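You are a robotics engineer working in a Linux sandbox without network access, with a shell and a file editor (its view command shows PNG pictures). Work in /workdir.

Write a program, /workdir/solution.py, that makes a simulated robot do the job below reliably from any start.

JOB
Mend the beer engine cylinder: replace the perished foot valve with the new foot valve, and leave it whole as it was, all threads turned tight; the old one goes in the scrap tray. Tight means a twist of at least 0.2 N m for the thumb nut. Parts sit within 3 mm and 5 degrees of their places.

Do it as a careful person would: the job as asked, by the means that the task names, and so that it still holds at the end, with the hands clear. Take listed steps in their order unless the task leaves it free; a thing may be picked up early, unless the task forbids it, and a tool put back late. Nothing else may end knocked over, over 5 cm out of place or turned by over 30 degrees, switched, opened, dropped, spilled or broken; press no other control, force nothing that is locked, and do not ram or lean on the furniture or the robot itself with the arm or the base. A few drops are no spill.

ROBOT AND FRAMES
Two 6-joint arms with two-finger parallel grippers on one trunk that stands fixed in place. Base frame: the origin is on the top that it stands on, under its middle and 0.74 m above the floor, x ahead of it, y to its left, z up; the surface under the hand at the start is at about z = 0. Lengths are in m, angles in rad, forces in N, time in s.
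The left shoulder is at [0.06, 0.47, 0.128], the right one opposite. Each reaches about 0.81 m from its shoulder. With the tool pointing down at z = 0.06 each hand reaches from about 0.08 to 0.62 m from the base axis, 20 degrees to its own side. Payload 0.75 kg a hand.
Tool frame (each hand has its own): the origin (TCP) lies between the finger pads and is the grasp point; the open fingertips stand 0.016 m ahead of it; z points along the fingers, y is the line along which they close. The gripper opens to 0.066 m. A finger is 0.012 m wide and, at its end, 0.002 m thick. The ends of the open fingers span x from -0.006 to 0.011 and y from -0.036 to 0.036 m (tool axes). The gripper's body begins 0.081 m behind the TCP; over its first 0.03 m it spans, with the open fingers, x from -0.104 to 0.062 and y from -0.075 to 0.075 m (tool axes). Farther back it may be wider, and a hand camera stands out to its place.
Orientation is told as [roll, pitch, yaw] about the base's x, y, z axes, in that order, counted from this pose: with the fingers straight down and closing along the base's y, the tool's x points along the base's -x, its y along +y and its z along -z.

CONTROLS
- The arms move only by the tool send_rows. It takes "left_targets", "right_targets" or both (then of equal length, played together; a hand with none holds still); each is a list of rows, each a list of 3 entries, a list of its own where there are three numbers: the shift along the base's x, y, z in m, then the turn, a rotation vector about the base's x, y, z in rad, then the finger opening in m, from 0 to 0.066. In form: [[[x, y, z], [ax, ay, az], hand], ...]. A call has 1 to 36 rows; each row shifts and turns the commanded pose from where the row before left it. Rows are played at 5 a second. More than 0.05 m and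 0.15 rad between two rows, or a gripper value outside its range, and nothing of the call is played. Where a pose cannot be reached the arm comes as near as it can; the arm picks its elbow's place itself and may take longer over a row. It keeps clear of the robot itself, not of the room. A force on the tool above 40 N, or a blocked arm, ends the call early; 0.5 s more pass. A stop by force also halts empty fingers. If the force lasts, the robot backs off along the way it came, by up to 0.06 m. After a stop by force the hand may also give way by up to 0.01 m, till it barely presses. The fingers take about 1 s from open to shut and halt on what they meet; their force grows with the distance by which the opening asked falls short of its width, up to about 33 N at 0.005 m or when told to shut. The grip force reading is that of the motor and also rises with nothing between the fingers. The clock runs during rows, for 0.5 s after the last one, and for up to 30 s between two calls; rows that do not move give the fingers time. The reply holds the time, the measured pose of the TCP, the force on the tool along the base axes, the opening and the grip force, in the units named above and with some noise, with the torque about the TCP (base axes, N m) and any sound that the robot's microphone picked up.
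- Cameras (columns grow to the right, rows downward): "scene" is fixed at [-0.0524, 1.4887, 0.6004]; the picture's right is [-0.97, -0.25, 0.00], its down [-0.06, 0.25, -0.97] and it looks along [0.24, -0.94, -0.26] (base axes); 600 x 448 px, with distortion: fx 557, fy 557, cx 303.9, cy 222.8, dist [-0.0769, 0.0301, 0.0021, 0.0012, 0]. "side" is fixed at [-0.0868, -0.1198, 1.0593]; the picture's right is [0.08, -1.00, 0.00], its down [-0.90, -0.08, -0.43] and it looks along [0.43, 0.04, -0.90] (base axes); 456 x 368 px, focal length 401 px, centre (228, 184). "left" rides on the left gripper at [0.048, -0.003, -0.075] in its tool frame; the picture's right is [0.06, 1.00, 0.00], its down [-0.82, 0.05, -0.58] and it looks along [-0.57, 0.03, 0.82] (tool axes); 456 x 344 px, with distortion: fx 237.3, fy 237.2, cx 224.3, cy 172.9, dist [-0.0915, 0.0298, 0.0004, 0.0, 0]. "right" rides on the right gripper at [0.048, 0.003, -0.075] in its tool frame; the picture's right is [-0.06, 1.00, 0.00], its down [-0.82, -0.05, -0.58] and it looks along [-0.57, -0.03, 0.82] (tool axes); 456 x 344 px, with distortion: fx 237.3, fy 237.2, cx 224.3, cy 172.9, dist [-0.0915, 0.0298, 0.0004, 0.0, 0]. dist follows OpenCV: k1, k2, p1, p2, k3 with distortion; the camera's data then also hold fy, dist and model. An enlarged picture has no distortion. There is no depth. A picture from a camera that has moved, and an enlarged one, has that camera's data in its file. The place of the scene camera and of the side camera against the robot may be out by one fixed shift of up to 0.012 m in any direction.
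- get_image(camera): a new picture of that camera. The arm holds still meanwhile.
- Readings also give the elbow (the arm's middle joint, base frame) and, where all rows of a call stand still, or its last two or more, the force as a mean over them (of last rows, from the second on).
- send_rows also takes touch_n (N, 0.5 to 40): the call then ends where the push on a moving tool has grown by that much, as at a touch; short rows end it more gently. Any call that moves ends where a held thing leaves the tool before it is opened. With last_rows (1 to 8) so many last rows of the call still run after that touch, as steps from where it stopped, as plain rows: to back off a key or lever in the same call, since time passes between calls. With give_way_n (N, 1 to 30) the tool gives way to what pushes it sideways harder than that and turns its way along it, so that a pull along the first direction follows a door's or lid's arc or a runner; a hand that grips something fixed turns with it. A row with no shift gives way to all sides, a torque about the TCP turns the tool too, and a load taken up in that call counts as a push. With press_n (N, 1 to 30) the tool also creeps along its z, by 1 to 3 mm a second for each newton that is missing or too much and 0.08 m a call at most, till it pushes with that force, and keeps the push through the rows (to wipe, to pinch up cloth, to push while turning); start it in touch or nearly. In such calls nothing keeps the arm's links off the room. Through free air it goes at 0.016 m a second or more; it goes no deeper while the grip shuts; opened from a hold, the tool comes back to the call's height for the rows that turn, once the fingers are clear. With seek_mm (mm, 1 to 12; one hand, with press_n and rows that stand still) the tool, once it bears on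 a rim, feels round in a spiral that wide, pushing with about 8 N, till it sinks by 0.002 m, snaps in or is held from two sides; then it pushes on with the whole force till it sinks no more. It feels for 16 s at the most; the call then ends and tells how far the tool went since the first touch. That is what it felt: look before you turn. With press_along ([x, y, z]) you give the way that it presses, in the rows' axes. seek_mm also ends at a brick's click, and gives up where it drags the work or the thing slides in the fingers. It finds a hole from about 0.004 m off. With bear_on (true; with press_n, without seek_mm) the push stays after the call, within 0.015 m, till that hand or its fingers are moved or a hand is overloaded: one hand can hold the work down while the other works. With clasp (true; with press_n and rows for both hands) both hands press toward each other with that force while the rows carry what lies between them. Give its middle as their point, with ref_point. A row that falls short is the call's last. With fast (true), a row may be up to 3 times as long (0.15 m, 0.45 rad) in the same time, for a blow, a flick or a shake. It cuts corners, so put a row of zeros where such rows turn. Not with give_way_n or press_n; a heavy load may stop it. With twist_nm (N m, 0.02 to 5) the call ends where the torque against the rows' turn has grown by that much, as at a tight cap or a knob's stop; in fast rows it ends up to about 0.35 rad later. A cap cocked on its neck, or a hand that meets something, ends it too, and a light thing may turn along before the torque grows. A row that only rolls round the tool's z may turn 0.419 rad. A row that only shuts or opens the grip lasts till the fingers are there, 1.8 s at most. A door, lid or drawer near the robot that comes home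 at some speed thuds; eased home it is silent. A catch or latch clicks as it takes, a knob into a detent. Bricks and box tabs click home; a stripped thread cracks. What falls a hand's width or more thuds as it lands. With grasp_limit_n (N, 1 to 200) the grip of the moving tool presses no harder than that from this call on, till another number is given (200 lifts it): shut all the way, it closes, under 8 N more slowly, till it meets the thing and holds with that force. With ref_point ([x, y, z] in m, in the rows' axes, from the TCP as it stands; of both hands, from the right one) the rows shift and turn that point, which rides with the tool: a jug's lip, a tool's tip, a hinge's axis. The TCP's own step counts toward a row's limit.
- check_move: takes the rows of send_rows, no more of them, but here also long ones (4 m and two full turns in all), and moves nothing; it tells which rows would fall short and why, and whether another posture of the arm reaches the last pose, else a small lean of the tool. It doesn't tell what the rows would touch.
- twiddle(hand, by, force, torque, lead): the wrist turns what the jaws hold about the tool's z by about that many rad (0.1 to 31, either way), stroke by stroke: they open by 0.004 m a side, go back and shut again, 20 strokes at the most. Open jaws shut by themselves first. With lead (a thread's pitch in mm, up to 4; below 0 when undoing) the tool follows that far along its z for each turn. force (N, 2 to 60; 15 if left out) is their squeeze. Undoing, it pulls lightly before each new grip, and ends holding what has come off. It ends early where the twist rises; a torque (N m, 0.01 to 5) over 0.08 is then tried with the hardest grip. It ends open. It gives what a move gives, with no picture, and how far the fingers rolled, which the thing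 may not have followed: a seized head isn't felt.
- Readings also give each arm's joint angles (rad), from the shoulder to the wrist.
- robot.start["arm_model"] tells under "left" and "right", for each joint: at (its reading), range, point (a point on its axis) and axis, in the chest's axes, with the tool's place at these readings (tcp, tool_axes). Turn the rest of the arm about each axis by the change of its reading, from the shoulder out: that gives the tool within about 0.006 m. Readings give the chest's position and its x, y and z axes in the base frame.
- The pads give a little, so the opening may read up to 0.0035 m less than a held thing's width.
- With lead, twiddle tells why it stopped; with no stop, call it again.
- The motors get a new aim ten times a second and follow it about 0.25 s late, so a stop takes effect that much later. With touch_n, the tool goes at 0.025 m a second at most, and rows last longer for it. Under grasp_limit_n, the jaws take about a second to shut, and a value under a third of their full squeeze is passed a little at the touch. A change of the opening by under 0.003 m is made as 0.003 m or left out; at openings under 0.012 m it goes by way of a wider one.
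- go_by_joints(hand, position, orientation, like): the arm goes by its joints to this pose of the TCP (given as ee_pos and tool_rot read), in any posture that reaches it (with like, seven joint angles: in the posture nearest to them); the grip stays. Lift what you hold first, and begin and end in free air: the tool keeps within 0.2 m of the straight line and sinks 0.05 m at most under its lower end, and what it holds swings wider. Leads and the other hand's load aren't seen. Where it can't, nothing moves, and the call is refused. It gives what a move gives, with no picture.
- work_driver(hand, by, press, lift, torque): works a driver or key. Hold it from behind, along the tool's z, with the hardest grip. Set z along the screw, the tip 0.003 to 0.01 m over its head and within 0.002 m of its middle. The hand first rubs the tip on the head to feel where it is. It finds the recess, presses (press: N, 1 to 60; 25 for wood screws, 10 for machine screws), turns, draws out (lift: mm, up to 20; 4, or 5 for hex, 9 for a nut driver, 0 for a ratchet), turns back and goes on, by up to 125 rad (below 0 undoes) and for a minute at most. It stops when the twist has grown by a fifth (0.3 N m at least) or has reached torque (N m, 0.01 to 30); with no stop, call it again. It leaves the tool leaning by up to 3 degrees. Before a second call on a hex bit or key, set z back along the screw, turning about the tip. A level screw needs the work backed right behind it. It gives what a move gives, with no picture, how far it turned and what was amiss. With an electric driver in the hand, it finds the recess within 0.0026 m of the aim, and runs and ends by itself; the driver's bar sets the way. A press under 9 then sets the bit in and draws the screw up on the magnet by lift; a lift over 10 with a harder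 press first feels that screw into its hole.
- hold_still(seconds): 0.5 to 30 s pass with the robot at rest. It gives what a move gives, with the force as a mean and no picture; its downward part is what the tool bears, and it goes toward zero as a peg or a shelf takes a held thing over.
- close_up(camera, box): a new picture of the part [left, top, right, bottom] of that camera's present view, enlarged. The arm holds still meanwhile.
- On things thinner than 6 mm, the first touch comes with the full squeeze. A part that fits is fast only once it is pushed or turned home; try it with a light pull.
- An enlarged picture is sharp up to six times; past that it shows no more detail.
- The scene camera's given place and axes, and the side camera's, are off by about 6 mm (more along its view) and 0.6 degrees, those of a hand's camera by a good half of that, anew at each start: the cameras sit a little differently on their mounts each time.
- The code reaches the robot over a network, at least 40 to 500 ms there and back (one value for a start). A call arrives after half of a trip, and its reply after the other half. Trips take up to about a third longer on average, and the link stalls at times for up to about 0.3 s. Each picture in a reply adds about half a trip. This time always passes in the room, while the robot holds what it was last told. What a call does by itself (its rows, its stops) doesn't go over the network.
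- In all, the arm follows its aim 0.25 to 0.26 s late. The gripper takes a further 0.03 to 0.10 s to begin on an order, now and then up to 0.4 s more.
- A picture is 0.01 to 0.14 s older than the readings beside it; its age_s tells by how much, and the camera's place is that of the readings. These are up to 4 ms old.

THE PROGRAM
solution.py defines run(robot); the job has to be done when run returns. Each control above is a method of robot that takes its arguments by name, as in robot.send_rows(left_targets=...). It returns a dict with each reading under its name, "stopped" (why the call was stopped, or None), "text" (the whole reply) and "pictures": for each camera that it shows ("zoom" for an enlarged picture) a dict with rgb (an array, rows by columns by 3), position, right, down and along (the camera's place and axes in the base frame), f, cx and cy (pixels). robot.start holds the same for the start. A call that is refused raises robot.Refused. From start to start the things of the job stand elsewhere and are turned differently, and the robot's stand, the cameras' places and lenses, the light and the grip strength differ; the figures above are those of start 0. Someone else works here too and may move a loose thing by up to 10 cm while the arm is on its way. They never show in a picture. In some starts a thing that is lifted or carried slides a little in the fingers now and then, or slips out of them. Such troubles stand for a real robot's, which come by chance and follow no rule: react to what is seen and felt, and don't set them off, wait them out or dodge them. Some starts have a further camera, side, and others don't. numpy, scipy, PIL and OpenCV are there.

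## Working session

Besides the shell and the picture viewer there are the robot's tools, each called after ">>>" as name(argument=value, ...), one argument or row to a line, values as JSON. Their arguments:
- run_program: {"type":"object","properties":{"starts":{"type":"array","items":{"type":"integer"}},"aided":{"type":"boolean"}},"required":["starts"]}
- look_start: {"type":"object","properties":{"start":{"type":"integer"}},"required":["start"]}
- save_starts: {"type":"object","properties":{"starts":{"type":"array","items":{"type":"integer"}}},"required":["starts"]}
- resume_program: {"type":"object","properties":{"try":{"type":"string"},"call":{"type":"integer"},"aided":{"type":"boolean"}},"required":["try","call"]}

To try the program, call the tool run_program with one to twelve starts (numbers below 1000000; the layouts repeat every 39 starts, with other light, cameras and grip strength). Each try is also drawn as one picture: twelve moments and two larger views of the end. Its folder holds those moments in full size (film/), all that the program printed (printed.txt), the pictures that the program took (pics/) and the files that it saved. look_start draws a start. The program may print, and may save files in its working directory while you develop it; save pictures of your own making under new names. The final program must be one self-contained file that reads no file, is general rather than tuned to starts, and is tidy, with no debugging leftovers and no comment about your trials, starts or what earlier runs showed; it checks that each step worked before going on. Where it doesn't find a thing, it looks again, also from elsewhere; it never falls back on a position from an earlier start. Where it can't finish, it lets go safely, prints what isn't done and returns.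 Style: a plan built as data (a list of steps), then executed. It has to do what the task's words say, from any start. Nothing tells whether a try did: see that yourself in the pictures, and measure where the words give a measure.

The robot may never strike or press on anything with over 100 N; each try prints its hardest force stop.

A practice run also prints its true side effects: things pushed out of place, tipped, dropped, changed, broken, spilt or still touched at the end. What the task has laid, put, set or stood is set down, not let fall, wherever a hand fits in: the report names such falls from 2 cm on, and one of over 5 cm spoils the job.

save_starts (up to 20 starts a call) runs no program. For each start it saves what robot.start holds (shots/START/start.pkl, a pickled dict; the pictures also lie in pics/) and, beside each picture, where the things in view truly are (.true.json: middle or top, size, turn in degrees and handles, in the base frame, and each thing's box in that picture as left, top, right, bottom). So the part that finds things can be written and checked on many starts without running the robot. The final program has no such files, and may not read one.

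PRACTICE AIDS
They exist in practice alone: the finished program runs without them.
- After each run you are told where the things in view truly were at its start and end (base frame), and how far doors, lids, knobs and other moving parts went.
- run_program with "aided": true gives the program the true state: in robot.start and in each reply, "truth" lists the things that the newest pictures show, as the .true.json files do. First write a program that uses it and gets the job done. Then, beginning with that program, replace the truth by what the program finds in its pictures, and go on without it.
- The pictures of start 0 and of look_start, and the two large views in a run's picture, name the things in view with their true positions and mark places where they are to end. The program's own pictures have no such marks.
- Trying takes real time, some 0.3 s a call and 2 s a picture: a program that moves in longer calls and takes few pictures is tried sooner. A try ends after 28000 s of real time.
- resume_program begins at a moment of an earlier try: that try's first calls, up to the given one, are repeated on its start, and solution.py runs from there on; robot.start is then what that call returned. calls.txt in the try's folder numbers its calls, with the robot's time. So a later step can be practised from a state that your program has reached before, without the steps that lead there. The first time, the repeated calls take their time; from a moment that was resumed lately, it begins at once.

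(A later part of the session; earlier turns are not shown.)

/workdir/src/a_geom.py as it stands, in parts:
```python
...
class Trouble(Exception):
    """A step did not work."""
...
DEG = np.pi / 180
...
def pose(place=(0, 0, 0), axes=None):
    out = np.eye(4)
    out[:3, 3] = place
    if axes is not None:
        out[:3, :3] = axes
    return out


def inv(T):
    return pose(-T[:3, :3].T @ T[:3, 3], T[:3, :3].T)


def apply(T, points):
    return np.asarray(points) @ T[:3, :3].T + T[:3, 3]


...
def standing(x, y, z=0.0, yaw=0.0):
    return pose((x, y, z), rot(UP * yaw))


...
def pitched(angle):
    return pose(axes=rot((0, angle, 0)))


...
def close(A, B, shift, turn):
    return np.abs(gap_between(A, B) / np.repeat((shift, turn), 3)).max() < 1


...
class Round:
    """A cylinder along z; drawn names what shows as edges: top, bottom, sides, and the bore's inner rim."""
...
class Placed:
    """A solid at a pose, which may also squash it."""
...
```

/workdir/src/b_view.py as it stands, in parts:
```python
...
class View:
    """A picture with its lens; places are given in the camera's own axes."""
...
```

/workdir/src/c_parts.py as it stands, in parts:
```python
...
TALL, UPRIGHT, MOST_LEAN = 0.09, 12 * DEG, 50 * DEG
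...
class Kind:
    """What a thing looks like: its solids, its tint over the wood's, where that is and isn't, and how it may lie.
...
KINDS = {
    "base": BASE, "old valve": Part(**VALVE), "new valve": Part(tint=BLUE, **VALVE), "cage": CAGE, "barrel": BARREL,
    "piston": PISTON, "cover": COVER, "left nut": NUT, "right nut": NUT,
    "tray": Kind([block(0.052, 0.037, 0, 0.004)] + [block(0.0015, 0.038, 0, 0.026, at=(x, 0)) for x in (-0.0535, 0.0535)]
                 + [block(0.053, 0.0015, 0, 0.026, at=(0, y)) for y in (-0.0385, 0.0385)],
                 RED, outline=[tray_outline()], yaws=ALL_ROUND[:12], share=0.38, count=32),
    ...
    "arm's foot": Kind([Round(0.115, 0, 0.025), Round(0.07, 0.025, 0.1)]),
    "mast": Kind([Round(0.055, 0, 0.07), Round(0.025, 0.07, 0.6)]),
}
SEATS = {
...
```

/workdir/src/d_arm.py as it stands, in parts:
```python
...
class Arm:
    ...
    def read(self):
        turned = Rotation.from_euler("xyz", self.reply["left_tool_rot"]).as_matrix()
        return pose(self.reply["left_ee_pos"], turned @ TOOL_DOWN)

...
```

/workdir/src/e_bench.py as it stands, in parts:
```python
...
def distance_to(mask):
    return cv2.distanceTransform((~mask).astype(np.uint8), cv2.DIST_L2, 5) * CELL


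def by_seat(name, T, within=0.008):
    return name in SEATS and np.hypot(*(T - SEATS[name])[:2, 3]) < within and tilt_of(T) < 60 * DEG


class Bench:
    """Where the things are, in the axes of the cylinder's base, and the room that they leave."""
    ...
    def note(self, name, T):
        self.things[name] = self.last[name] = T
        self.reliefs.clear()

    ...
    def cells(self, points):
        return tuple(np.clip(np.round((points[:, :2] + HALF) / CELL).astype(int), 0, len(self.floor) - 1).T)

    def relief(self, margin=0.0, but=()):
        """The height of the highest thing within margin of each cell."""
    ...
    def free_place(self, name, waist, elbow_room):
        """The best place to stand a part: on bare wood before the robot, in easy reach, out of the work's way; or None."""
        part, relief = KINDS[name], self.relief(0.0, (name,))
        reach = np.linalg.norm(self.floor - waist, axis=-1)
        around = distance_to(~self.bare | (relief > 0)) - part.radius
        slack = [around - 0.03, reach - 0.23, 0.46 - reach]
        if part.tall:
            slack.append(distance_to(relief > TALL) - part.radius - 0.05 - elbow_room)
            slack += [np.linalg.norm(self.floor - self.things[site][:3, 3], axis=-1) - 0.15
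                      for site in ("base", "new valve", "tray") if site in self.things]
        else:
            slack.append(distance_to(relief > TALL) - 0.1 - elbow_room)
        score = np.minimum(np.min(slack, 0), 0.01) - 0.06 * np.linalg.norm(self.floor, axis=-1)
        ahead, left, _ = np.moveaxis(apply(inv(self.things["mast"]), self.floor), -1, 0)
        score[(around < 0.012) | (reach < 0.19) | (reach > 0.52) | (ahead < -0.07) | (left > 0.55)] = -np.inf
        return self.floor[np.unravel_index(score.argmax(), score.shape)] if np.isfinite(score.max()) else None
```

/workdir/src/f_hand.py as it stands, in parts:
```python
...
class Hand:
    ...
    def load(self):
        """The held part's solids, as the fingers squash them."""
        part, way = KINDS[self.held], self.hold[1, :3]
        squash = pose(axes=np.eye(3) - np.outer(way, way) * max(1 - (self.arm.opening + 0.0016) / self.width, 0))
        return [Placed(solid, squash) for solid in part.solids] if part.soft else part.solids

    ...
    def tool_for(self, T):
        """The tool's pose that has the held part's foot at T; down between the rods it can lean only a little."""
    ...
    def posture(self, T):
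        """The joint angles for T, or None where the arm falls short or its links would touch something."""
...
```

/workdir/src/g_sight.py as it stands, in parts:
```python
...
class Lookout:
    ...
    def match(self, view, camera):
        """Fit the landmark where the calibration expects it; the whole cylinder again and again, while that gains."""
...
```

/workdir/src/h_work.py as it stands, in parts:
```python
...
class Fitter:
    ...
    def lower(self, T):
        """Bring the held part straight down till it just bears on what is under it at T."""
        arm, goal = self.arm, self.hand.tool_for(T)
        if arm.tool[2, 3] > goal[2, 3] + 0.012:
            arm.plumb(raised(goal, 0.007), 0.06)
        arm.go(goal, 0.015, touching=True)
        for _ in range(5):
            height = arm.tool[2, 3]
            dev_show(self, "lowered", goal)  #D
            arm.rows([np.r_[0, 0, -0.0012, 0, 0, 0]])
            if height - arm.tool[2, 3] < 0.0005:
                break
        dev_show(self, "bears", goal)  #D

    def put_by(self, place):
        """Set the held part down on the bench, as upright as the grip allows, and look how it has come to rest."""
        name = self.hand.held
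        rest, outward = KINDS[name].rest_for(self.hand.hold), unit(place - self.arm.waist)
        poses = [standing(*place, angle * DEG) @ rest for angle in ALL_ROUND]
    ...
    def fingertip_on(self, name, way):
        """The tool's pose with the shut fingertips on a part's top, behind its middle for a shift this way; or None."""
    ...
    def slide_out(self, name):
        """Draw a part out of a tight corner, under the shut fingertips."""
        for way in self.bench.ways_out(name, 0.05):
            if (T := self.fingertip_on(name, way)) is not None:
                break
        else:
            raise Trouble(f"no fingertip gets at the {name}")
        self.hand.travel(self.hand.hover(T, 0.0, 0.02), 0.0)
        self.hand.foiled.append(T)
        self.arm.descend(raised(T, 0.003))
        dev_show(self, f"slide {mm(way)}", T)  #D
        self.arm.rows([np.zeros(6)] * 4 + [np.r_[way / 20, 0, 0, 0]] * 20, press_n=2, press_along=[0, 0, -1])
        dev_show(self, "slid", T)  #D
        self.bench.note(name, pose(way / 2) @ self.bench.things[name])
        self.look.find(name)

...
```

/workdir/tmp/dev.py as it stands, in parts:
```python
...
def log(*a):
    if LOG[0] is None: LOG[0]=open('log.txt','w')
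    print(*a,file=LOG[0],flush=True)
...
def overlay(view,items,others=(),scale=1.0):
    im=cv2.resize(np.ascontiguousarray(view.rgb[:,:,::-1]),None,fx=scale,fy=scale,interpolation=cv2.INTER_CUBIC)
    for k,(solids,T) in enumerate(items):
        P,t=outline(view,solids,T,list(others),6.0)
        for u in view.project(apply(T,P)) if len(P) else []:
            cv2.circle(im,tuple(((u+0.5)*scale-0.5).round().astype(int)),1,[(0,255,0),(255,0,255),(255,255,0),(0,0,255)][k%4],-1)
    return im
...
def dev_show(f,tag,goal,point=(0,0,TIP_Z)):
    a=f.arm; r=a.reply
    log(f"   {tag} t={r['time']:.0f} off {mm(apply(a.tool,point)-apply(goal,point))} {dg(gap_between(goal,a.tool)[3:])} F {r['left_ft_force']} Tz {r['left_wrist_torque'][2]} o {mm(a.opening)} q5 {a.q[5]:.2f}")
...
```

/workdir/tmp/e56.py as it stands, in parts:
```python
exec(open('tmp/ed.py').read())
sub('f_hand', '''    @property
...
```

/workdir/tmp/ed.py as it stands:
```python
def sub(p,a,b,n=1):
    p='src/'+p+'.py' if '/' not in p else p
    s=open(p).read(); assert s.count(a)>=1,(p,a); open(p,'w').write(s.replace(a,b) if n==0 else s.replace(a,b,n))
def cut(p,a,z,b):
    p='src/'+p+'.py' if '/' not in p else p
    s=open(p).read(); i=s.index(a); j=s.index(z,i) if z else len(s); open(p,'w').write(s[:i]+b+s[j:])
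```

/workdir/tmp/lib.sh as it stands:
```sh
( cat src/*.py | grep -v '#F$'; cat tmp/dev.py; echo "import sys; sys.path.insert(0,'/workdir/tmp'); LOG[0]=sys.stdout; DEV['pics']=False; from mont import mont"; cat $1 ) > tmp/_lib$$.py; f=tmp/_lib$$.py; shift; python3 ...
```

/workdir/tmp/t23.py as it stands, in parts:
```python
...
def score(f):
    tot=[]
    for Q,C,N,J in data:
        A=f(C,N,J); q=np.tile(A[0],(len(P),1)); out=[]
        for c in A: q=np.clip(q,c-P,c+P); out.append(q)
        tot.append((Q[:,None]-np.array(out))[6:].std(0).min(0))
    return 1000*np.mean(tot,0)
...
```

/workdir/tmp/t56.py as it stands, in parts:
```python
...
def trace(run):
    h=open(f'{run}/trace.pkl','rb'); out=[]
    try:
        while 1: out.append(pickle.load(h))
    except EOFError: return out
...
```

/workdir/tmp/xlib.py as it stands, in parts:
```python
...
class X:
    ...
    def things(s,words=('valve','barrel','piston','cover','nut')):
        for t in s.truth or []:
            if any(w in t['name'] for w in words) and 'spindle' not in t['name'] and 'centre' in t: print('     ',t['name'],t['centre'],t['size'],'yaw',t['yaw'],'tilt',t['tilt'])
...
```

```bash
cd /workdir && python3 - <<'EOF'
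import glob,re,numpy as np
rows=[]
for f in sorted(glob.glob('runs/0*/log.txt')):
    step=''
    for l in open(f):
        if l.startswith('STEP'): step=l[:34].strip()
        m=re.match(r'\s+(lowered|bears) t=(\d+) off \[(.*?)\] \[(.*?)\]',l)
        if m and m[1]=='bears':
            o=np.array(m[3].split(),float); a=np.array(m[4].split(),float)
            rows.append((np.linalg.norm(o),np.linalg.norm(a),f[5:17],step,o,a))
print(len(rows), np.percentile([r[0] for r in rows],[50,90,99]), np.percentile([r[1] for r in rows],[50,90,99,100]))
for r in sorted(rows,key=lambda r:-r[0])[:14]: print(r)
EOF
python3 - <<'EOF'
# long moves that fell short without a stop
import glob,pickle,numpy as np
for fn in sorted(glob.glob('/workdir/runs/0*/trace.pkl')):
    f=open(fn,'rb'); prev=None
    while True:
        try: t=pickle.load(f)
        except EOFError: break
        r=t[3]; rows=t[2].get('left_targets')
        if rows and prev is not None and not r['stopped'] and 'press_n' not in t[2]:
            s=np.sum([x[0] for x in rows],0); d=np.array(r['left_ee_pos'])-prev
            if np.linalg.norm(s-d)>0.022: print(fn[14:26],t[0],np.round((s-d)*1000),r['left_ee_pos'],t[4][-4:])
        prev=np.array(r['left_ee_pos'])
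EOF
```

```text
744 [1.04880885 2.00548071 4.45254852] [0.28284271 0.50990195 0.72894016 7.98185442]
(np.float64(52.37747607512222), np.float64(7.981854421122951), '071_start447', 'STEP 5 take out the piston t=289 c', array([ 9. , 25.6, 44.8]), array([ 2.5, -1.1,  7.5]))
(np.float64(46.140871253152554), np.float64(3.0066592756745814), '071_start447', 'STEP 6 take off the barrel t=332 c', array([ 5.9, 18.4, 41.9]), array([0.2, 0. , 3. ]))
(np.float64(9.355212450821199), np.float64(0.7348469228349533), '067_start433', 'STEP 12 put back the piston t=866', array([-1.2, -1.2, -9.2]), array([0.6, 0.3, 0.3]))
(np.float64(7.655716818169282), np.float64(0.24494897427831783), '069_start433', 'STEP 12 put back the piston t=867', array([-0.2, -0.9, -7.6]), array([ 0.1,  0.1, -0.2]))
(np.float64(6.4156059729381765), np.float64(1.118033988749895), '065_start422', 'STEP 8 put the perished valve in t', array([ 1.6, -3.4,  5.2]), array([-1. , -0.5,  0. ]))
(np.float64(6.315853069855251), np.float64(0.17320508075688776), '067_start433', 'STEP 13 put back the cover t=953 c', array([-0.4,  0.2, -6.3]), array([ 0.1,  0.1, -0.1]))
(np.float64(5.196152422706632), np.float64(0.48989794855663565), '065_start417', 'STEP 13 put back the cover t=692 c', array([ 0.2,  1.4, -5. ]), array([ 0.4, -0.2, -0.2]))
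(np.float64(4.58257569495584), np.float64(0.6480740698407861), '065_start417', 'STEP 5 take out the piston t=390 c', array([ 1.6, -2. ,  3.8]), array([-0.5, -0.4, -0.1]))
(np.float64(4.280186911806539), np.float64(0.14142135623730953), '071_start450', 'STEP 5 take out the piston t=370 c', array([-0.2, -0.8, -4.2]), array([-0. ,  0.1, -0.1]))
(np.float64(4.1340053217188775), np.float64(0.6164414002968976), '061_start8/l', 'STEP 4 take off the cover t=282 ca', array([-1.1,  3.8, -1.2]), array([ 0.1, -0.1,  0.6]))
(np.float64(3.67967389859482), np.float64(0.28284271247461906), '065_start417', 'STEP 13 put back the cover t=692 c', array([ 1.5, -2. ,  2.7]), array([-0.2, -0.2,  0. ]))
(np.float64(3.640054944640259), np.float64(0.223606797749979), '067_start436', 'STEP 8 put the perished valve in t', array([ 0.5, -1.2,  3.4]), array([-0.1, -0.2,  0. ]))
(np.float64(3.627671429443411), np.float64(0.41231056256176607), '062_start24/', 'STEP 13 put back the cover t=655 c', array([-3. , -0.4, -2. ]), array([-0.3,  0.2,  0.2]))
(np.float64(3.449637662132068), np.float64(0.223606797749979), '065_start417', 'STEP 8 put the perished valve in t', array([ 0.1,  1. , -3.3]), array([-0.2,  0. , -0.1]))
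059_start2/t 356 [ 1.  0. 29.] [0.3343, -0.1382, 0.0591] ['rise', 'plumb', 'go', 'rows']
059_start2/t 383 [  3.   5. -33.] [0.1327, 0.3395, 0.2332] ['stand_off', 'reach', 'go', 'rows']
059_start2/t 410 [  3.   5. -33.] [0.1278, 0.336, 0.2366] ['stand_off', 'reach', 'go', 'rows']
061_start12/ 209 [  8.   8. -38.] [0.1572, 0.3902, 0.1019] ['travel', 'reach', 'go', 'rows']
061_start12/ 210 [  8.   8. -31.] [0.1569, 0.3904, 0.1004] ['descend', 'plumb', 'go', 'rows']
061_start12/ 211 [  8.   8. -31.] [0.1572, 0.3902, 0.1001] ['descend', 'settle', 'go', 'rows']
061_start12/ 212 [  8.   8. -31.] [0.1572, 0.3902, 0.1001] ['descend', 'settle', 'go', 'rows']
061_start12/ 213 [  8.   8. -31.] [0.1571, 0.3902, 0.1001] ['descend', 'settle', 'go', 'rows']
061_start12/ 214 [  8.   8. -31.] [0.1571, 0.3902, 0.1001] ['descend', 'settle', 'go', 'rows']
061_start12/ 215 [  8.   8. -31.] [0.1571, 0.3902, 0.1001] ['descend', 'settle', 'go', 'rows']
061_start12/ 216 [  8.   8. -31.] [0.1571, 0.3902, 0.1001] ['descend', 'settle', 'go', 'rows']
061_start12/ 217 [  8.   8. -31.] [0.1571, 0.3902, 0.1001] ['descend', 'settle', 'go', 'rows']
061_start12/ 218 [  8.   8. -31.] [0.1571, 0.3902, 0.1001] ['descend', 'settle', 'go', 'rows']
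061_start12/ 219 [  8.   8. -53.] [0.1571, 0.3902, 0.1001] ['descend', 'settle', 'go', 'rows']
061_start12/ 220 [  8.   8. -53.] [0.1571, 0.3902, 0.1001] ['descend', 'settle', 'go', 'rows']
061_start12/ 221 [  8.   8. -53.] [0.1571, 0.3902, 0.1001] ['descend', 'settle', 'go', 'rows']
061_start12/ 222 [  8.   8. -53.] [0.1571, 0.3902, 0.1] ['descend', 'settle', 'go', 'rows']
061_start12/ 223 [  8.   8. -53.] [0.1571, 0.3902, 0.1] ['descend', 'settle', 'go', 'rows']
061_start12/ 224 [  8.   8. -53.] [0.1571, 0.3902, 0.1] ['descend', 'settle', 'go', 'rows']
061_start12/ 225 [  8.   8. -53.] [0.1571, 0.3902, 0.1] ['descend', 'settle', 'go', 'rows']
061_start12/ 226 [  8.   8. -53.] [0.1571, 0.3902, 0.1] ['descend', 'settle', 'go', 'rows']
061_start12/ 234 [ -6. -10. -39.] [0.1722, 0.4069, 0.1027] ['travel', 'reach', 'go', 'rows']
061_start12/ 244 [ -3.  -5. -39.] [0.17, 0.4023, 0.0861] ['descend', 'settle', 'go', 'rows']
061_start12/ 245 [ -3.  -5. -39.] [0.17, 0.4023, 0.0861] ['descend', 'settle', 'go', 'rows']
061_start12/ 246 [ -3.  -5. -39.] [0.17, 0.4023, 0.0861] ['descend', 'settle', 'go', 'rows']
061_start12/ 247 [ -3.  -5. -39.] [0.17, 0.4023, 0.0861] ['descend', 'settle', 'go', 'rows']
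061_start12/ 248 [ -3.  -5. -39.] [0.17, 0.4023, 0.0861] ['descend', 'settle', 'go', 'rows']
061_start12/ 249 [ -3.  -5. -39.] [0.1699, 0.4023, 0.0861] ['descend', 'settle', 'go', 'rows']
061_start12/ 250 [ -3.  -5. -39.] [0.1699, 0.4023, 0.0861] ['descend', 'settle', 'go', 'rows']
061_start12/ 251 [ -3.  -5. -39.] [0.1699, 0.4023, 0.0861] ['descend', 'settle', 'go', 'rows']
061_start12/ 259 [ -6.  -8. -39.] [0.1717, 0.405, 0.1027] ['travel', 'reach', 'go', 'rows']
061_start12/ 269 [ -4.  -3. -38.] [0.1701, 0.4004, 0.0856] ['descend', 'settle', 'go', 'rows']
061_start12/ 270 [ -4.  -3. -38.] [0.1701, 0.4004, 0.0856] ['descend', 'settle', 'go', 'rows']
061_start12/ 271 [ -4.  -3. -38.] [0.1701, 0.4004, 0.0856] ['descend', 'settle', 'go', 'rows']
061_start12/ 272 [ -4.  -3. -38.] [0.1701, 0.4004, 0.0856] ['descend', 'settle', 'go', 'rows']
061_start12/ 273 [ -4.  -3. -38.] [0.1701, 0.4004, 0.0856] ['descend', 'settle', 'go', 'rows']
061_start12/ 274 [ -4.  -3. -38.] [0.1701, 0.4004, 0.0856] ['descend', 'settle', 'go', 'rows']
061_start12/ 275 [ -4.  -3. -38.] [0.1701, 0.4004, 0.0856] ['descend', 'settle', 'go', 'rows']
061_start12/ 276 [ -4.  -3. -38.] [0.1701, 0.4004, 0.0856] ['descend', 'settle', 'go', 'rows']
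061_start12/ 298 [ -1.   1. -26.] [0.1674, 0.3982, 0.0733] ['descend', 'settle', 'go', 'rows']
061_start12/ 299 [ -1.   1. -26.] [0.1674, 0.3982, 0.0733] ['descend', 'settle', 'go', 'rows']
061_start12/ 300 [ -1.   1. -26.] [0.1674, 0.3982, 0.0733] ['descend', 'settle', 'go', 'rows']
061_start12/ 301 [ -1.   1. -26.] [0.1674, 0.3982, 0.0733] ['descend', 'settle', 'go', 'rows']
061_start12/ 302 [ -1.   1. -26.] [0.1674, 0.3982, 0.0733] ['descend', 'settle', 'go', 'rows']
061_start12/ 303 [ -1.   1. -26.] [0.1674, 0.3982, 0.0733] ['descend', 'settle', 'go', 'rows']
061_start12/ 304 [ -1.   1. -26.] [0.1674, 0.3982, 0.0733] ['descend', 'settle', 'go', 'rows']
061_start12/ 305 [ -1.   1. -26.] [0.1674, 0.3982, 0.0733] ['descend', 'settle', 'go', 'rows']
061_start12/ 313 [ -6. -10. -38.] [0.1713, 0.407, 0.1024] ['travel', 'reach', 'go', 'rows']
061_start12/ 323 [ -3.  -4. -39.] [0.169, 0.4008, 0.087] ['descend', 'settle', 'go', 'rows']
061_start12/ 324 [ -3.  -4. -39.] [0.169, 0.4008, 0.087] ['descend', 'settle', 'go', 'rows']
061_start12/ 325 [ -3.  -4. -39.] [0.169, 0.4008, 0.087] ['descend', 'settle', 'go', 'rows']
061_start12/ 326 [ -3.  -4. -39.] [0.169, 0.4008, 0.087] ['descend', 'settle', 'go', 'rows']
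061_start12/ 327 [ -3.  -4. -39.] [0.169, 0.4008, 0.087] ['descend', 'settle', 'go', 'rows']
061_start12/ 328 [ -3.  -4. -39.] [0.169, 0.4008, 0.087] ['descend', 'settle', 'go', 'rows']
061_start12/ 329 [ -3.  -4. -39.] [0.169, 0.4008, 0.087] ['descend', 'settle', 'go', 'rows']
061_start12/ 330 [ -3.  -4. -39.] [0.169, 0.4008, 0.087] ['descend', 'settle', 'go', 'rows']
061_start12/ 338 [ -6.  -9. -39.] [0.1711, 0.4062, 0.1034] ['travel', 'reach', 'go', 'rows']
061_start12/ 348 [ -3.  -5. -41.] [0.1694, 0.4021, 0.0889] ['descend', 'settle', 'go', 'rows']
061_start12/ 349 [ -3.  -5. -41.] [0.1694, 0.4021, 0.0889] ['descend', 'settle', 'go', 'rows']
061_start12/ 350 [ -3.  -5. -41.] [0.1694, 0.4021, 0.0889] ['descend', 'settle', 'go', 'rows']
061_start12/ 351 [ -3.  -5. -41.] [0.1694, 0.4021, 0.0889] ['descend', 'settle', 'go', 'rows']
061_start12/ 352 [ -3.  -5. -41.] [0.1694, 0.4021, 0.0889] ['descend', 'settle', 'go', 'rows']
061_start12/ 353 [ -3.  -5. -41.] [0.1694, 0.4021, 0.0889] ['descend', 'settle', 'go', 'rows']
061_start12/ 354 [ -3.  -5. -41.] [0.1694, 0.4021, 0.0889] ['descend', 'settle', 'go', 'rows']
061_start12/ 355 [ -3.  -5. -41.] [0.1694, 0.4021, 0.0889] ['descend', 'settle', 'go', 'rows']
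061_start12/ 374 [ -2.   2. -27.] [0.1668, 0.3986, 0.0707] ['descend', 'settle', 'go', 'rows']
061_start12/ 375 [ -1.   1. -23.] [0.1669, 0.3985, 0.0707] ['descend', 'settle', 'go', 'rows']
061_start12/ 376 [ -1.   1. -23.] [0.1669, 0.3985, 0.0707] ['descend', 'settle', 'go', 'rows']
061_start12/ 377 [ -1.   1. -23.] [0.1669, 0.3985, 0.0707] ['descend', 'settle', 'go', 'rows']
061_start12/ 378 [ -1.   1. -23.] [0.1669, 0.3985, 0.0707] ['descend', 'settle', 'go', 'rows']
061_start12/ 379 [ -1.   1. -23.] [0.1669, 0.3985, 0.0707] ['descend', 'settle', 'go', 'rows']
061_start12/ 380 [ -1.   1. -23.] [0.1669, 0.3985, 0.0707] ['descend', 'settle', 'go', 'rows']
061_start12/ 381 [ -1.   1. -23.] [0.1669, 0.3985, 0.0707] ['descend', 'settle', 'go', 'rows']
061_start12/ 389 [ -4. -11. -39.] [0.1696, 0.4082, 0.103] ['travel', 'reach', 'go', 'rows']
061_start12/ 399 [ -4.  -6. -41.] [0.1701, 0.4032, 0.0885] ['descend', 'settle', 'go', 'rows']
061_start12/ 400 [ -4.  -6. -41.] [0.1701, 0.4032, 0.0885] ['descend', 'settle', 'go', 'rows']
061_start12/ 401 [ -4.  -6. -41.] [0.1701, 0.4032, 0.0885] ['descend', 'settle', 'go', 'rows']
061_start12/ 402 [ -4.  -6. -41.] [0.1701, 0.4032, 0.0885] ['descend', 'settle', 'go', 'rows']
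061_start12/ 403 [ -4.  -6. -41.] [0.1701, 0.4032, 0.0885] ['descend', 'settle', 'go', 'rows']
061_start12/ 404 [ -4.  -6. -41.] [0.1701, 0.4032, 0.0885] ['descend', 'settle', 'go', 'rows']
061_start12/ 405 [ -4.  -6. -41.] [0.1701, 0.4032, 0.0885] ['descend', 'settle', 'go', 'rows']
061_start12/ 406 [ -4.  -6. -41.] [0.1701, 0.4032, 0.0885] ['descend', 'settle', 'go', 'rows']
061_start12/ 414 [ -6. -12. -39.] [0.1719, 0.4095, 0.1036] ['travel', 'reach', 'go', 'rows']
061_start12/ 415 [ -3.  -8. -22.] [0.1701, 0.4054, 0.0912] ['descend', 'plumb', 'go', 'rows']
061_start12/ 416 [ -3.  -8. -22.] [0.1701, 0.4054, 0.0912] ['descend', 'settle', 'go', 'rows']
061_start12/ 417 [ -3.  -9. -22.] [0.1701, 0.4054, 0.0912] ['descend', 'settle', 'go', 'rows']
061_start12/ 418 [ -3.  -9. -22.] [0.1701, 0.4054, 0.0912] ['descend', 'settle', 'go', 'rows']
061_start12/ 419 [ -3.  -9. -22.] [0.1701, 0.4054, 0.0912] ['descend', 'settle', 'go', 'rows']
061_start12/ 420 [ -3.  -9. -22.] [0.1701, 0.4054, 0.0912] ['descend', 'settle', 'go', 'rows']
061_start12/ 421 [ -3.  -9. -22.] [0.1701, 0.4054, 0.0912] ['descend', 'settle', 'go', 'rows']
061_start12/ 422 [ -3.  -9. -21.] [0.1698, 0.4056, 0.0906] ['descend', 'settle', 'go', 'rows']
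061_start12/ 423 [ -3.  -9. -21.] [0.1699, 0.4055, 0.0905] ['descend', 'settle', 'go', 'rows']
061_start12/ 424 [ -3.  -9. -43.] [0.1699, 0.4055, 0.0905] ['descend', 'settle', 'go', 'rows']
061_start12/ 425 [ -3.  -9. -43.] [0.1699, 0.4055, 0.0905] ['descend', 'settle', 'go', 'rows']
061_start12/ 426 [ -3.  -9. -43.] [0.1699, 0.4055, 0.0905] ['descend', 'settle', 'go', 'rows']
061_start12/ 427 [ -3.  -9. -43.] [0.1699, 0.4055, 0.0905] ['descend', 'settle', 'go', 'rows']
061_start12/ 428 [ -3.  -9. -43.] [0.1699, 0.4055, 0.0905] ['descend', 'settle', 'go', 'rows']
061_start12/ 429 [ -3.  -9. -43.] [0.1699, 0.4055, 0.0905] ['descend', 'settle', 'go', 'rows']
061_start12/ 430 [ -3.  -9. -43.] [0.1699, 0.4055, 0.0905] ['descend', 'settle', 'go', 'rows']
061_start12/ 431 [ -3.  -9. -43.] [0.1699, 0.4055, 0.0905] ['descend', 'settle', 'go', 'rows']
061_start12/ 445 [ -4.   1. -23.] [0.1682, 0.3992, 0.0693] ['descend', 'settle', 'go', 'rows']
061_start12/ 460 [ -5. -10. -40.] [0.1714, 0.4077, 0.1027] ['travel', 'reach', 'go', 'rows']
061_start12/ 470 [ -4.  -6. -41.] [0.1702, 0.4034, 0.0887] ['descend', 'settle', 'go', 'rows']
061_start12/ 471 [ -4.  -6. -41.] [0.1702, 0.4034, 0.0887] ['descend', 'settle', 'go', 'rows']
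061_start12/ 472 [ -4.  -6. -41.] [0.1702, 0.4034, 0.0887] ['descend', 'settle', 'go', 'rows']
061_start12/ 473 [ -4.  -6. -41.] [0.1702, 0.4034, 0.0887] ['descend', 'settle', 'go', 'rows']
061_start12/ 474 [ -4.  -6. -41.] [0.1702, 0.4034, 0.0887] ['descend', 'settle', 'go', 'rows']
061_start12/ 475 [ -4.  -6. -41.] [0.1702, 0.4034, 0.0887] ['descend', 'settle', 'go', 'rows']
061_start12/ 476 [ -4.  -6. -41.] [0.1702, 0.4034, 0.0887] ['descend', 'settle', 'go', 'rows']
061_start12/ 477 [ -4.  -6. -41.] [0.1702, 0.4034, 0.0887] ['descend', 'settle', 'go', 'rows']
061_start12/ 485 [ -6. -11. -40.] [0.1723, 0.4088, 0.1026] ['travel', 'reach', 'go', 'rows']
061_start12/ 495 [ -5.  -7. -40.] [0.1708, 0.4038, 0.0877] ['descend', 'settle', 'go', 'rows']
061_start12/ 496 [ -5.  -7. -40.] [0.1708, 0.4038, 0.0876] ['descend', 'settle', 'go', 'rows']
061_start12/ 497 [ -5.  -7. -40.] [0.1708, 0.4038, 0.0876] ['descend', 'settle', 'go', 'rows']
061_start12/ 498 [ -5.  -7. -40.] [0.1708, 0.4038, 0.0876] ['descend', 'settle', 'go', 'rows']
061_start12/ 499 [ -5.  -7. -40.] [0.1708, 0.4038, 0.0876] ['descend', 'settle', 'go', 'rows']
061_start12/ 500 [ -5.  -7. -40.] [0.1708, 0.4038, 0.0876] ['descend', 'settle', 'go', 'rows']
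061_start12/ 501 [ -5.  -7. -40.] [0.1708, 0.4038, 0.0876] ['descend', 'settle', 'go', 'rows']
061_start12/ 502 [ -5.  -7. -40.] [0.1708, 0.4038, 0.0876] ['descend', 'settle', 'go', 'rows']
061_start12/ 516 [ -6.   3. -25.] [0.1691, 0.3979, 0.0693] ['descend', 'settle', 'go', 'rows']
061_start12/ 532 [ -6. -11. -41.] [0.1721, 0.4087, 0.1027] ['travel', 'reach', 'go', 'rows']
061_start12/ 533 [ -3.  -8. -21.] [0.17, 0.4051, 0.0902] ['descend', 'plumb', 'go', 'rows']
061_start12/ 534 [ -3.  -8. -21.] [0.17, 0.405, 0.0901] ['descend', 'settle', 'go', 'rows']
061_start12/ 535 [ -3.  -8. -21.] [0.17, 0.405, 0.0901] ['descend', 'settle', 'go', 'rows']
061_start12/ 536 [ -3.  -8. -21.] [0.17, 0.405, 0.0901] ['descend', 'settle', 'go', 'rows']
061_start12/ 537 [ -3.  -8. -21.] [0.17, 0.405, 0.0901] ['descend', 'settle', 'go', 'rows']
061_start12/ 538 [ -3.  -8. -21.] [0.17, 0.405, 0.0901] ['descend', 'settle', 'go', 'rows']
061_start12/ 539 [ -3.  -8. -21.] [0.17, 0.405, 0.0901] ['descend', 'settle', 'go', 'rows']
061_start12/ 540 [ -3.  -8. -21.] [0.17, 0.405, 0.0901] ['descend', 'settle', 'go', 'rows']
061_start12/ 541 [ -3.  -8. -21.] [0.17, 0.405, 0.0901] ['descend', 'settle', 'go', 'rows']
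061_start12/ 542 [ -3.  -8. -42.] [0.17, 0.405, 0.0901] ['descend', 'settle', 'go', 'rows']
061_start12/ 543 [ -3.  -8. -42.] [0.17, 0.405, 0.0901] ['descend', 'settle', 'go', 'rows']
061_start12/ 544 [ -3.  -8. -42.] [0.17, 0.405, 0.0901] ['descend', 'settle', 'go', 'rows']
061_start12/ 545 [ -3.  -8. -42.] [0.17, 0.405, 0.0901] ['descend', 'settle', 'go', 'rows']
061_start12/ 546 [ -3.  -8. -42.] [0.17, 0.405, 0.0901] ['descend', 'settle', 'go', 'rows']
061_start12/ 547 [ -3.  -8. -42.] [0.17, 0.405, 0.0901] ['descend', 'settle', 'go', 'rows']
061_start12/ 548 [ -3.  -8. -42.] [0.17, 0.405, 0.0901] ['descend', 'settle', 'go', 'rows']
061_start12/ 549 [ -3.  -8. -42.] [0.17, 0.405, 0.0901] ['descend', 'settle', 'go', 'rows']
061_start12/ 557 [ -5.  -9. -41.] [0.1718, 0.407, 0.1028] ['travel', 'reach', 'go', 'rows']
061_start12/ 567 [ -3.  -4. -39.] [0.1698, 0.401, 0.0863] ['descend', 'settle', 'go', 'rows']
061_start12/ 568 [ -3.  -4. -39.] [0.1698, 0.401, 0.0863] ['descend', 'settle', 'go', 'rows']
061_start12/ 569 [ -3.  -4. -39.] [0.1698, 0.401, 0.0863] ['descend', 'settle', 'go', 'rows']
061_start12/ 570 [ -3.  -4. -39.] [0.1698, 0.401, 0.0863] ['descend', 'settle', 'go', 'rows']
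061_start12/ 571 [ -3.  -4. -39.] [0.1698, 0.401, 0.0863] ['descend', 'settle', 'go', 'rows']
061_start12/ 572 [ -3.  -4. -39.] [0.1698, 0.401, 0.0863] ['descend', 'settle', 'go', 'rows']
061_start12/ 573 [ -3.  -4. -39.] [0.1698, 0.401, 0.0863] ['descend', 'settle', 'go', 'rows']
061_start12/ 574 [ -3.  -4. -39.] [0.1698, 0.401, 0.0863] ['descend', 'settle', 'go', 'rows']
061_start12/ 590 [ -4.   2. -24.] [0.1667, 0.3997, 0.0683] ['descend', 'settle', 'go', 'rows']
061_start12/ 606 [ -3. -13. -39.] [0.1706, 0.4104, 0.1023] ['travel', 'reach', 'go', 'rows']
061_start12/ 616 [ -4.  -9. -41.] [0.1704, 0.4053, 0.089] ['descend', 'settle', 'go', 'rows']
061_start12/ 617 [ -4.  -9. -41.] [0.1704, 0.4053, 0.089] ['descend', 'settle', 'go', 'rows']
061_start12/ 618 [ -4.  -9. -41.] [0.1704, 0.4053, 0.089] ['descend', 'settle', 'go', 'rows']
061_start12/ 619 [ -4.  -9. -41.] [0.1704, 0.4053, 0.089] ['descend', 'settle', 'go', 'rows']
061_start12/ 620 [ -4.  -9. -41.] [0.1704, 0.4053, 0.089] ['descend', 'settle', 'go', 'rows']
061_start12/ 621 [ -4.  -9. -41.] [0.1704, 0.4053, 0.089] ['descend', 'settle', 'go', 'rows']
061_start12/ 622 [ -4.  -9. -41.] [0.1704, 0.4053, 0.089] ['descend', 'settle', 'go', 'rows']
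061_start12/ 623 [ -4.  -9. -41.] [0.1704, 0.4053, 0.089] ['descend', 'settle', 'go', 'rows']
061_start12/ 631 [ -7. -12. -40.] [0.1739, 0.4098, 0.1028] ['travel', 'reach', 'go', 'rows']
061_start12/ 641 [ -5.  -7. -38.] [0.1712, 0.4038, 0.0858] ['descend', 'settle', 'go', 'rows']
061_start12/ 642 [ -5.  -7. -38.] [0.1712, 0.4038, 0.0858] ['descend', 'settle', 'go', 'rows']
061_start12/ 643 [ -5.  -7. -38.] [0.1712, 0.4038, 0.0858] ['descend', 'settle', 'go', 'rows']
061_start12/ 644 [ -5.  -7. -38.] [0.1712, 0.4038, 0.0858] ['descend', 'settle', 'go', 'rows']
061_start12/ 645 [ -5.  -7. -38.] [0.1712, 0.4038, 0.0858] ['descend', 'settle', 'go', 'rows']
061_start12/ 646 [ -5.  -7. -38.] [0.1712, 0.4038, 0.0858] ['descend', 'settle', 'go', 'rows']
061_start12/ 647 [ -5.  -7. -38.] [0.1712, 0.4038, 0.0858] ['descend', 'settle', 'go', 'rows']
061_start12/ 648 [ -5.  -7. -38.] [0.1712, 0.4038, 0.0858] ['descend', 'settle', 'go', 'rows']
061_start16/ 341 [  2.   5. -23.] [0.2164, 0.4877, 0.0784] ['descend', 'plumb', 'go', 'rows']
061_start16/ 342 [  2.   5. -23.] [0.2164, 0.4877, 0.0784] ['descend', 'settle', 'go', 'rows']
061_start16/ 343 [  2.   5. -23.] [0.2164, 0.4877, 0.0784] ['descend', 'settle', 'go', 'rows']
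061_start16/ 344 [  2.   5. -23.] [0.2164, 0.4877, 0.0783] ['descend', 'settle', 'go', 'rows']
061_start16/ 345 [  2.   5. -23.] [0.2164, 0.4878, 0.0783] ['descend', 'settle', 'go', 'rows']
061_start16/ 346 [  2.   5. -23.] [0.2164, 0.4878, 0.0783] ['descend', 'settle', 'go', 'rows']
061_start16/ 347 [  2.   5. -23.] [0.2164, 0.4878, 0.0783] ['descend', 'settle', 'go', 'rows']
061_start16/ 348 [  2.   5. -23.] [0.2164, 0.4878, 0.0783] ['descend', 'settle', 'go', 'rows']
061_start16/ 349 [  2.   5. -23.] [0.2164, 0.4878, 0.0783] ['descend', 'settle', 'go', 'rows']
061_start16/ 350 [  2.   5. -46.] [0.2164, 0.4878, 0.0783] ['descend', 'settle', 'go', 'rows']
061_start16/ 351 [  2.   5. -46.] [0.2164, 0.4878, 0.0783] ['descend', 'settle', 'go', 'rows']
061_start16/ 352 [  2.   5. -46.] [0.2164, 0.4878, 0.0783] ['descend', 'settle', 'go', 'rows']
061_start16/ 353 [  2.   5. -46.] [0.2164, 0.4878, 0.0783] ['descend', 'settle', 'go', 'rows']
061_start16/ 354 [  2.   5. -46.] [0.2164, 0.4878, 0.0783] ['descend', 'settle', 'go', 'rows']
061_start16/ 355 [  2.   5. -46.] [0.2164, 0.4878, 0.0783] ['descend', 'settle', 'go', 'rows']
061_start16/ 356 [  2.   5. -46.] [0.2164, 0.4878, 0.0783] ['descend', 'settle', 'go', 'rows']
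061_start16/ 357 [  2.   5. -46.] [0.2164, 0.4878, 0.0783] ['descend', 'settle', 'go', 'rows']
061_start16/ 375 [ -2.   1. -26.] [0.2218, 0.4974, 0.062] ['descend', 'settle', 'go', 'rows']
061_start16/ 376 [ -2.   1. -26.] [0.2218, 0.4974, 0.062] ['descend', 'settle', 'go', 'rows']
061_start16/ 377 [ -2.   1. -26.] [0.2218, 0.4974, 0.062] ['descend', 'settle', 'go', 'rows']
061_start16/ 378 [ -2.   1. -26.] [0.2218, 0.4974, 0.062] ['descend', 'settle', 'go', 'rows']
061_start16/ 379 [ -2.   1. -26.] [0.2218, 0.4974, 0.062] ['descend', 'settle', 'go', 'rows']
061_start16/ 380 [ -2.   1. -26.] [0.2218, 0.4974, 0.062] ['descend', 'settle', 'go', 'rows']
061_start16/ 381 [ -2.   1. -26.] [0.2218, 0.4974, 0.062] ['descend', 'settle', 'go', 'rows']
061_start16/ 382 [ -2.   1. -26.] [0.2218, 0.4974, 0.062] ['descend', 'settle', 'go', 'rows']
061_start16/ 398 [ -2.   0. -30.] [0.22, 0.4929, 0.068] ['descend', 'settle', 'go', 'rows']
061_start16/ 399 [ -2.   0. -30.] [0.22, 0.4929, 0.068] ['descend', 'settle', 'go', 'rows']
061_start16/ 400 [ -2.   0. -30.] [0.22, 0.4929, 0.068] ['descend', 'settle', 'go', 'rows']
061_start16/ 401 [ -2.   0. -30.] [0.22, 0.4929, 0.068] ['descend', 'settle', 'go', 'rows']
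061_start16/ 402 [ -2.   0. -30.] [0.22, 0.4929, 0.068] ['descend', 'settle', 'go', 'rows']
061_start16/ 403 [ -2.   0. -30.] [0.22, 0.4929, 0.068] ['descend', 'settle', 'go', 'rows']
061_start16/ 404 [ -2.   0. -30.] [0.22, 0.4929, 0.068] ['descend', 'settle', 'go', 'rows']
061_start16/ 405 [ -2.   0. -30.] [0.22, 0.4929, 0.068] ['descend', 'settle', 'go', 'rows']
062_start10/ 183 [  1.  -3. -29.] [0.5469, -0.0114, 0.0956] ['reach', 'go', 'dropping', 'rows']
062_start10/ 194 [ 9. -3. 21.] [0.5018, 0.0116, 0.0445] ['plumb', 'go', 'dropping', 'rows']
062_start10/ 218 [ -2.   2. -31.] [0.1019, 0.1845, 0.0945] ['reach', 'go', 'dropping', 'rows']
062_start10/ 392 [-12.  20.  30.] [0.3993, 0.0038, 0.1763] ['reach', 'go', 'dropping', 'rows']
062_start15/ 362 [ 2. -3. 22.] [0.3846, 0.0127, 0.0595] ['plumb', 'go', 'dropping', 'rows']
062_start21/ 337 [-21. -11.   3.] [0.0903, -0.0277, 0.2705] ['reach', 'go', 'dropping', 'rows']
062_start24/ 320 [ 4. -4. 21.] [0.3948, 0.043, 0.0558] ['plumb', 'go', 'dropping', 'rows']
062_start5/t 57 [ -9.   4. -21.] [0.1423, 0.1816, 0.1643] ['reach', 'go', 'dropping', 'rows']
065_start417 1052 [ -9.   0. -21.] [0.2747, 0.3158, 0.1436] ['travel', 'reach', 'go', 'rows']
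065_start417 1245 [  8.  -1. -21.] [0.3253, 0.1396, 0.1996] ['enter', 'settle', 'go', 'rows']
065_start417 1248 [-4.  4. 23.] [0.3339, 0.134, 0.1822] ['enter', 'settle', 'go', 'rows']
065_start421 299 [-15.  23.  33.] [0.4497, 0.0455, 0.1746] ['stand_off', 'reach', 'go', 'rows']
065_start426 276 [ 3. -6. 23.] [0.3288, -0.0125, 0.0583] ['rise', 'plumb', 'go', 'rows']
066_start417 306 [ 3. -3. 25.] [0.4179, -0.0306, 0.0521] ['rise', 'plumb', 'go', 'rows']
067_start433 522 [  4.  14. -20.] [0.042, 0.1948, 0.1415] ['lower', 'plumb', 'go', 'rows']
067_start433 529 [ -8. -13.  19.] [0.0525, 0.2178, 0.0903] ['set_down', 'let_go', 'grip', 'rows']
067_start433 1174 [ 6. -4. 22.] [0.2904, 0.1895, 0.1441] ['rise', 'plumb', 'go', 'rows']
067_start433 1182 [ 4. -4. 21.] [0.2921, 0.1899, 0.1428] ['rise', 'plumb', 'go', 'rows']
067_start434 58 [ -8.   5. -21.] [0.1447, 0.1769, 0.1611] ['travel', 'reach', 'go', 'rows']
071_start439 311 [ 3. -4. 26.] [0.4188, -0.0441, 0.0613] ['rise', 'plumb', 'go', 'rows']
071_start442 328 [ 2. -4. 23.] [0.3881, -0.0072, 0.0584] ['rise', 'plumb', 'go', 'rows']
071_start447 215 [ -5. -29.   2.] [-0.0567, 0.1269, 0.1638] ['travel', 'reach', 'go', 'rows']
071_start447 217 [ -6. -25. -40.] [-0.0566, 0.1257, 0.1642] ['lower', 'plumb', 'go', 'rows']
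071_start447 218 [ -6. -26. -45.] [-0.0567, 0.1253, 0.1639] ['set_down', 'lower', 'go', 'rows']
071_start447 252 [ -4. -22.   0.] [-0.0351, 0.134, 0.1459] ['travel', 'reach', 'go', 'rows']
071_start447 254 [ -3. -17. -37.] [-0.0355, 0.1331, 0.1444] ['lower', 'plumb', 'go', 'rows']
071_start447 255 [ -4. -18. -42.] [-0.0355, 0.1331, 0.1443] ['set_down', 'lower', 'go', 'rows']
071_start447 494 [-127.  403.  129.] [0.3286, -0.1752, 0.0794] ['stand_off', 'reach', 'go', 'rows']
071_start447 497 [-0. -0. 27.] [0.328, -0.174, 0.0796] ['rise', 'plumb', 'go', 'rows']
071_start447 498 [-147.  416.  132.] [0.3322, -0.171, 0.0852] ['stand_off', 'reach', 'go', 'rows']
071_start447 509 [ -5.   5. -31.] [0.1356, 0.1695, 0.2465] ['stand_off', 'reach', 'go', 'rows']
071_start447 550 [ 8.  2. 24.] [0.3514, -0.1944, 0.0501] ['rise', 'plumb', 'go', 'rows']
071_start448 319 [ 2. -4. 22.] [0.2923, -0.0317, 0.0597] ['rise', 'plumb', 'go', 'rows']
```

```bash
cd /workdir && cat > tmp/e57.py <<'EOF'
exec(open('tmp/ed.py').read())
sub('h_work','''        dev_show(self, "bears", goal)  #D
''','''        dev_show(self, "bears", goal)  #D
        if not close(arm.tool, goal, 0.014, 0.1):
            if not by_seat(hand.held, T):
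                hand.foiled.append(goal)
            raise Trouble(f"the {hand.held} does not get down to its place")
''')
sub('h_work','''        arm, goal = self.arm, self.hand.tool_for(T)
''','''        arm, hand, goal = self.arm, self.hand, self.hand.tool_for(T)
''')
sub('h_work','''            if (T := self.fingertip_on(name, way)) is not None:
''','''            if (T := self.fingertip_on(name, way)) is not None and self.hand.posture(pose(way) @ T) is not None:
''')
sub('c_parts','''    "mast": Kind([Round(0.055, 0, 0.07), Round(0.025, 0.07, 0.6)]),
''','''    "mast": Kind([Round(0.055, 0, 0.07), Round(0.042, 0.07, 0.11),
                  Placed(Round(0.028, 0, 0.53), standing(0, 0, 0.09) @ pitched(-19.5 * DEG))]),
''')
sub('e_bench','''        slack = [around - 0.03, reach - 0.23, 0.46 - reach]
''','''        ahead, left, _ = np.moveaxis(apply(inv(self.things["mast"]), self.floor), -1, 0)
        slack = [around - 0.03, reach - 0.23, 0.46 - reach, (ahead - 0.04 * part.tall) / 3]
''')
sub('e_bench','''        ahead, left, _ = np.moveaxis(apply(inv(self.things["mast"]), self.floor), -1, 0)
        score[(around''','''        score[(around''')
EOF
python3 tmp/e57.py; sed -n 62,68p src/a_geom.py
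cat > tmp/t73.py <<'EOF'
import glob
ims=[]
for s in (0,6,9,12):
    d=pickle.load(open(f'shots/{s}/start.pkl','rb')); v=View(d['pictures']['scene'])
    im=cv2.convertScaleAbs(overlay(v,[(KINDS['mast'].solids,inv(v.told))]),alpha=1.8); ims.append(cv2.resize(im,(500,374)))
cv2.imwrite('tmp/m.png',np.vstack([np.hstack(ims[:2]),np.hstack(ims[2:])]))
for r in sorted(glob.glob('runs/0*_start4*')):
    if not os.path.exists(r+'/S08.state') or not r[5:8] in('065','067','071'): continue
    b=Bench(); d=pickle.load(open(r+'/S02.state','rb')); b.things=dict(d['things'])
    b.bare=np.any([pickle.load(open(r+f'/S0{k}.state','rb'))['bare'] for k in range(2,9)],0)
    M=inv(b.things['mast']); waist=b.things["arm's foot"][:3,3]; out=''
    for n in('left nut','right nut','cover','piston','barrel','cage'):
        p=b.free_place(n,waist,0.0); rel=b.relief(0.0,(n,)); c=b.cells(p[None])
        q=apply(M,p); out+=f" {n[:3]} {q[0]*100:3.0f},{q[1]*100:2.0f} a{(distance_to(~b.bare|(rel>0))[c][0]-KINDS[n].radius)*1000:.0f} t{distance_to(rel>TALL)[c][0]*1000:3.0f}" if 'nut' not in n else ''
        b.note(n,standing(*p))
    print(r[14:],out)
EOF
sh tmp/lib.sh tmp/t73.py
```

```text
def spin(angle):
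    return standing(0, 0, 0, angle)


def pitched(angle):
    return pose(axes=rot((0, angle, 0)))

415  cov  15, 1 a19 t104 pis  26,33 a49 t109 bar  34,26 a36 t 99 cag  34,11 a33 t120
416  cov  32,37 a40 t141 pis  15, 3 a55 t114 bar  42,46 a41 t213 cag  11,19 a40 t162
417  cov  36,31 a43 t140 pis  22,23 a59 t131 bar  26,32 a40 t 90 cag  12,12 a41 t126
418  cov  15, 2 a28 t114 pis   7,12 a39 t 92 bar   6,23 a35 t110 cag  30,42 a41 t175
419  cov  36,34 a43 t140 pis  22,26 a57 t131 bar  13,21 a42 t 95 cag  15, 3 a41 t110
420  cov  -2,23 a23 t183 pis  26,32 a41 t114 bar  34,27 a36 t 91 cag   8,23 a36 t112
421  cov  16, 6 a40 t127 pis  30,37 a51 t110 bar  42,30 a38 t123 cag   6,19 a40 t153
422  cov  31,35 a43 t140 pis  16,25 a43 t131 bar  18, 3 a38 t118 cag  43,22 a40 t130
423  cov   4,16 a39 t129 pis  40,44 a41 t208 bar  12, 2 a35 t 82 cag  43,22 a40 t120
424  cov  17, 4 a40 t135 pis   9,15 a40 t134 bar  30,45 a58 t175 cag  26,33 a37 t104
425  cov  30,42 a43 t142 pis  10,14 a50 t127 bar  41,31 a35 t120 cag  40,16 a32 t107
426  cov  29,39 a43 t142 pis  17, 9 a60 t131 bar  42,29 a38 t138 cag   7,21 a41 t146
427  cov  30,37 a40 t141 pis   7,14 a40 t117 bar  39,47 a40 t209 cag  19,19 a28 t107
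428  cov  -2,24 a24 t167 pis  12, 5 a43 t 87 bar   6,11 a30 t 78 cag  34,27 a34 t120
429  cov  31,35 a43 t140 pis  16,25 a43 t131 bar   8,15 a41 t123 cag  20, 4 a37 t113
430  cov  17, 5 a40 t139 pis  29,39 a40 t114 bar  36,32 a39 t 87 cag   8,13 a40 t110
431  cov   3,17 a39 t129 pis  35,41 a39 t162 bar  30,50 a42 t 90 cag  38,31 a29 t108
432  cov  16, 3 a41 t125 pis   8,20 a41 t172 bar  34,40 a40 t177 cag  19,23 a27 t102
433  cov  31,44 a41 t184 pis  12,12 a40 t127 bar   8,22 a41 t104 cag  24,32 a31 t103
434  cov   3,18 a40 t138 pis  19, 4 a41 t118 bar  44,23 a40 t138 cag  26,32 a41 t113
435  cov  33,36 a43 t140 pis  18,26 a39 t129 bar  18, 4 a42 t140 cag  10,17 a41 t123
436  cov  29,38 a41 t140 pis  22, 5 a46 t119 bar  12, 7 a42 t 92 cag  40,30 a34 t113
437  cov  28,40 a31 t160 pis  17, 6 a41 t118 bar   6,24 a34 t164 cag  37,12 a23 t116
438  cov   1,16 a35 t124 pis  17, 5 a41 t118 bar  36,47 a43 t196 cag  39,23 a40 t114
439  cov  17, 4 a39 t130 pis  10,20 a41 t181 bar   7,11 a41 t 88 cag  25,32 a48 t110
440  cov  32,37 a43 t140 pis  21, 4 a41 t112 bar  41,47 a40 t223 cag   6,23 a40 t174
441  cov  29,41 a39 t164 pis  20, 6 a41 t118 bar   7,15 a41 t122 cag  37,51 a33 t175
442  cov  31,36 a43 t140 pis  19, 5 a41 t118 bar  44,24 a38 t128 cag   8,16 a41 t134
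443  cov  31,36 a43 t140 pis  45,25 a43 t129 bar   9,14 a41 t121 cag  22, 4 a34 t110
444  cov  29,38 a41 t175 pis  14, 5 a59 t108 bar   6,19 a38 t155 cag  37,25 a30 t108
445  cov  16, 2 a36 t122 pis   7,12 a43 t 97 bar  30,47 a61 t172 cag  36,13 a33 t108
446  cov  16, 2 a31 t117 pis   7,12 a39 t 97 bar  30,48 a52 t172 cag  37,27 a41 t122
447  cov  15, 1 a25 t112 pis  35,28 a35 t121 bar   7,10 a30 t 79 cag   2,24 a38 t113
448  cov  32,34 a43 t140 pis  12,21 a41 t181 bar  10,12 a41 t 90 cag  45,23 a32 t136
449  cov  -2,18 a24 t140 pis  14, 4 a46 t103 bar  26,33 a46 t109 cag  36,12 a28 t128
450  cov  16, 3 a31 t120 pis   8,13 a42 t105 bar   5,21 a33 t 82 cag  35,31 a42 t110
```

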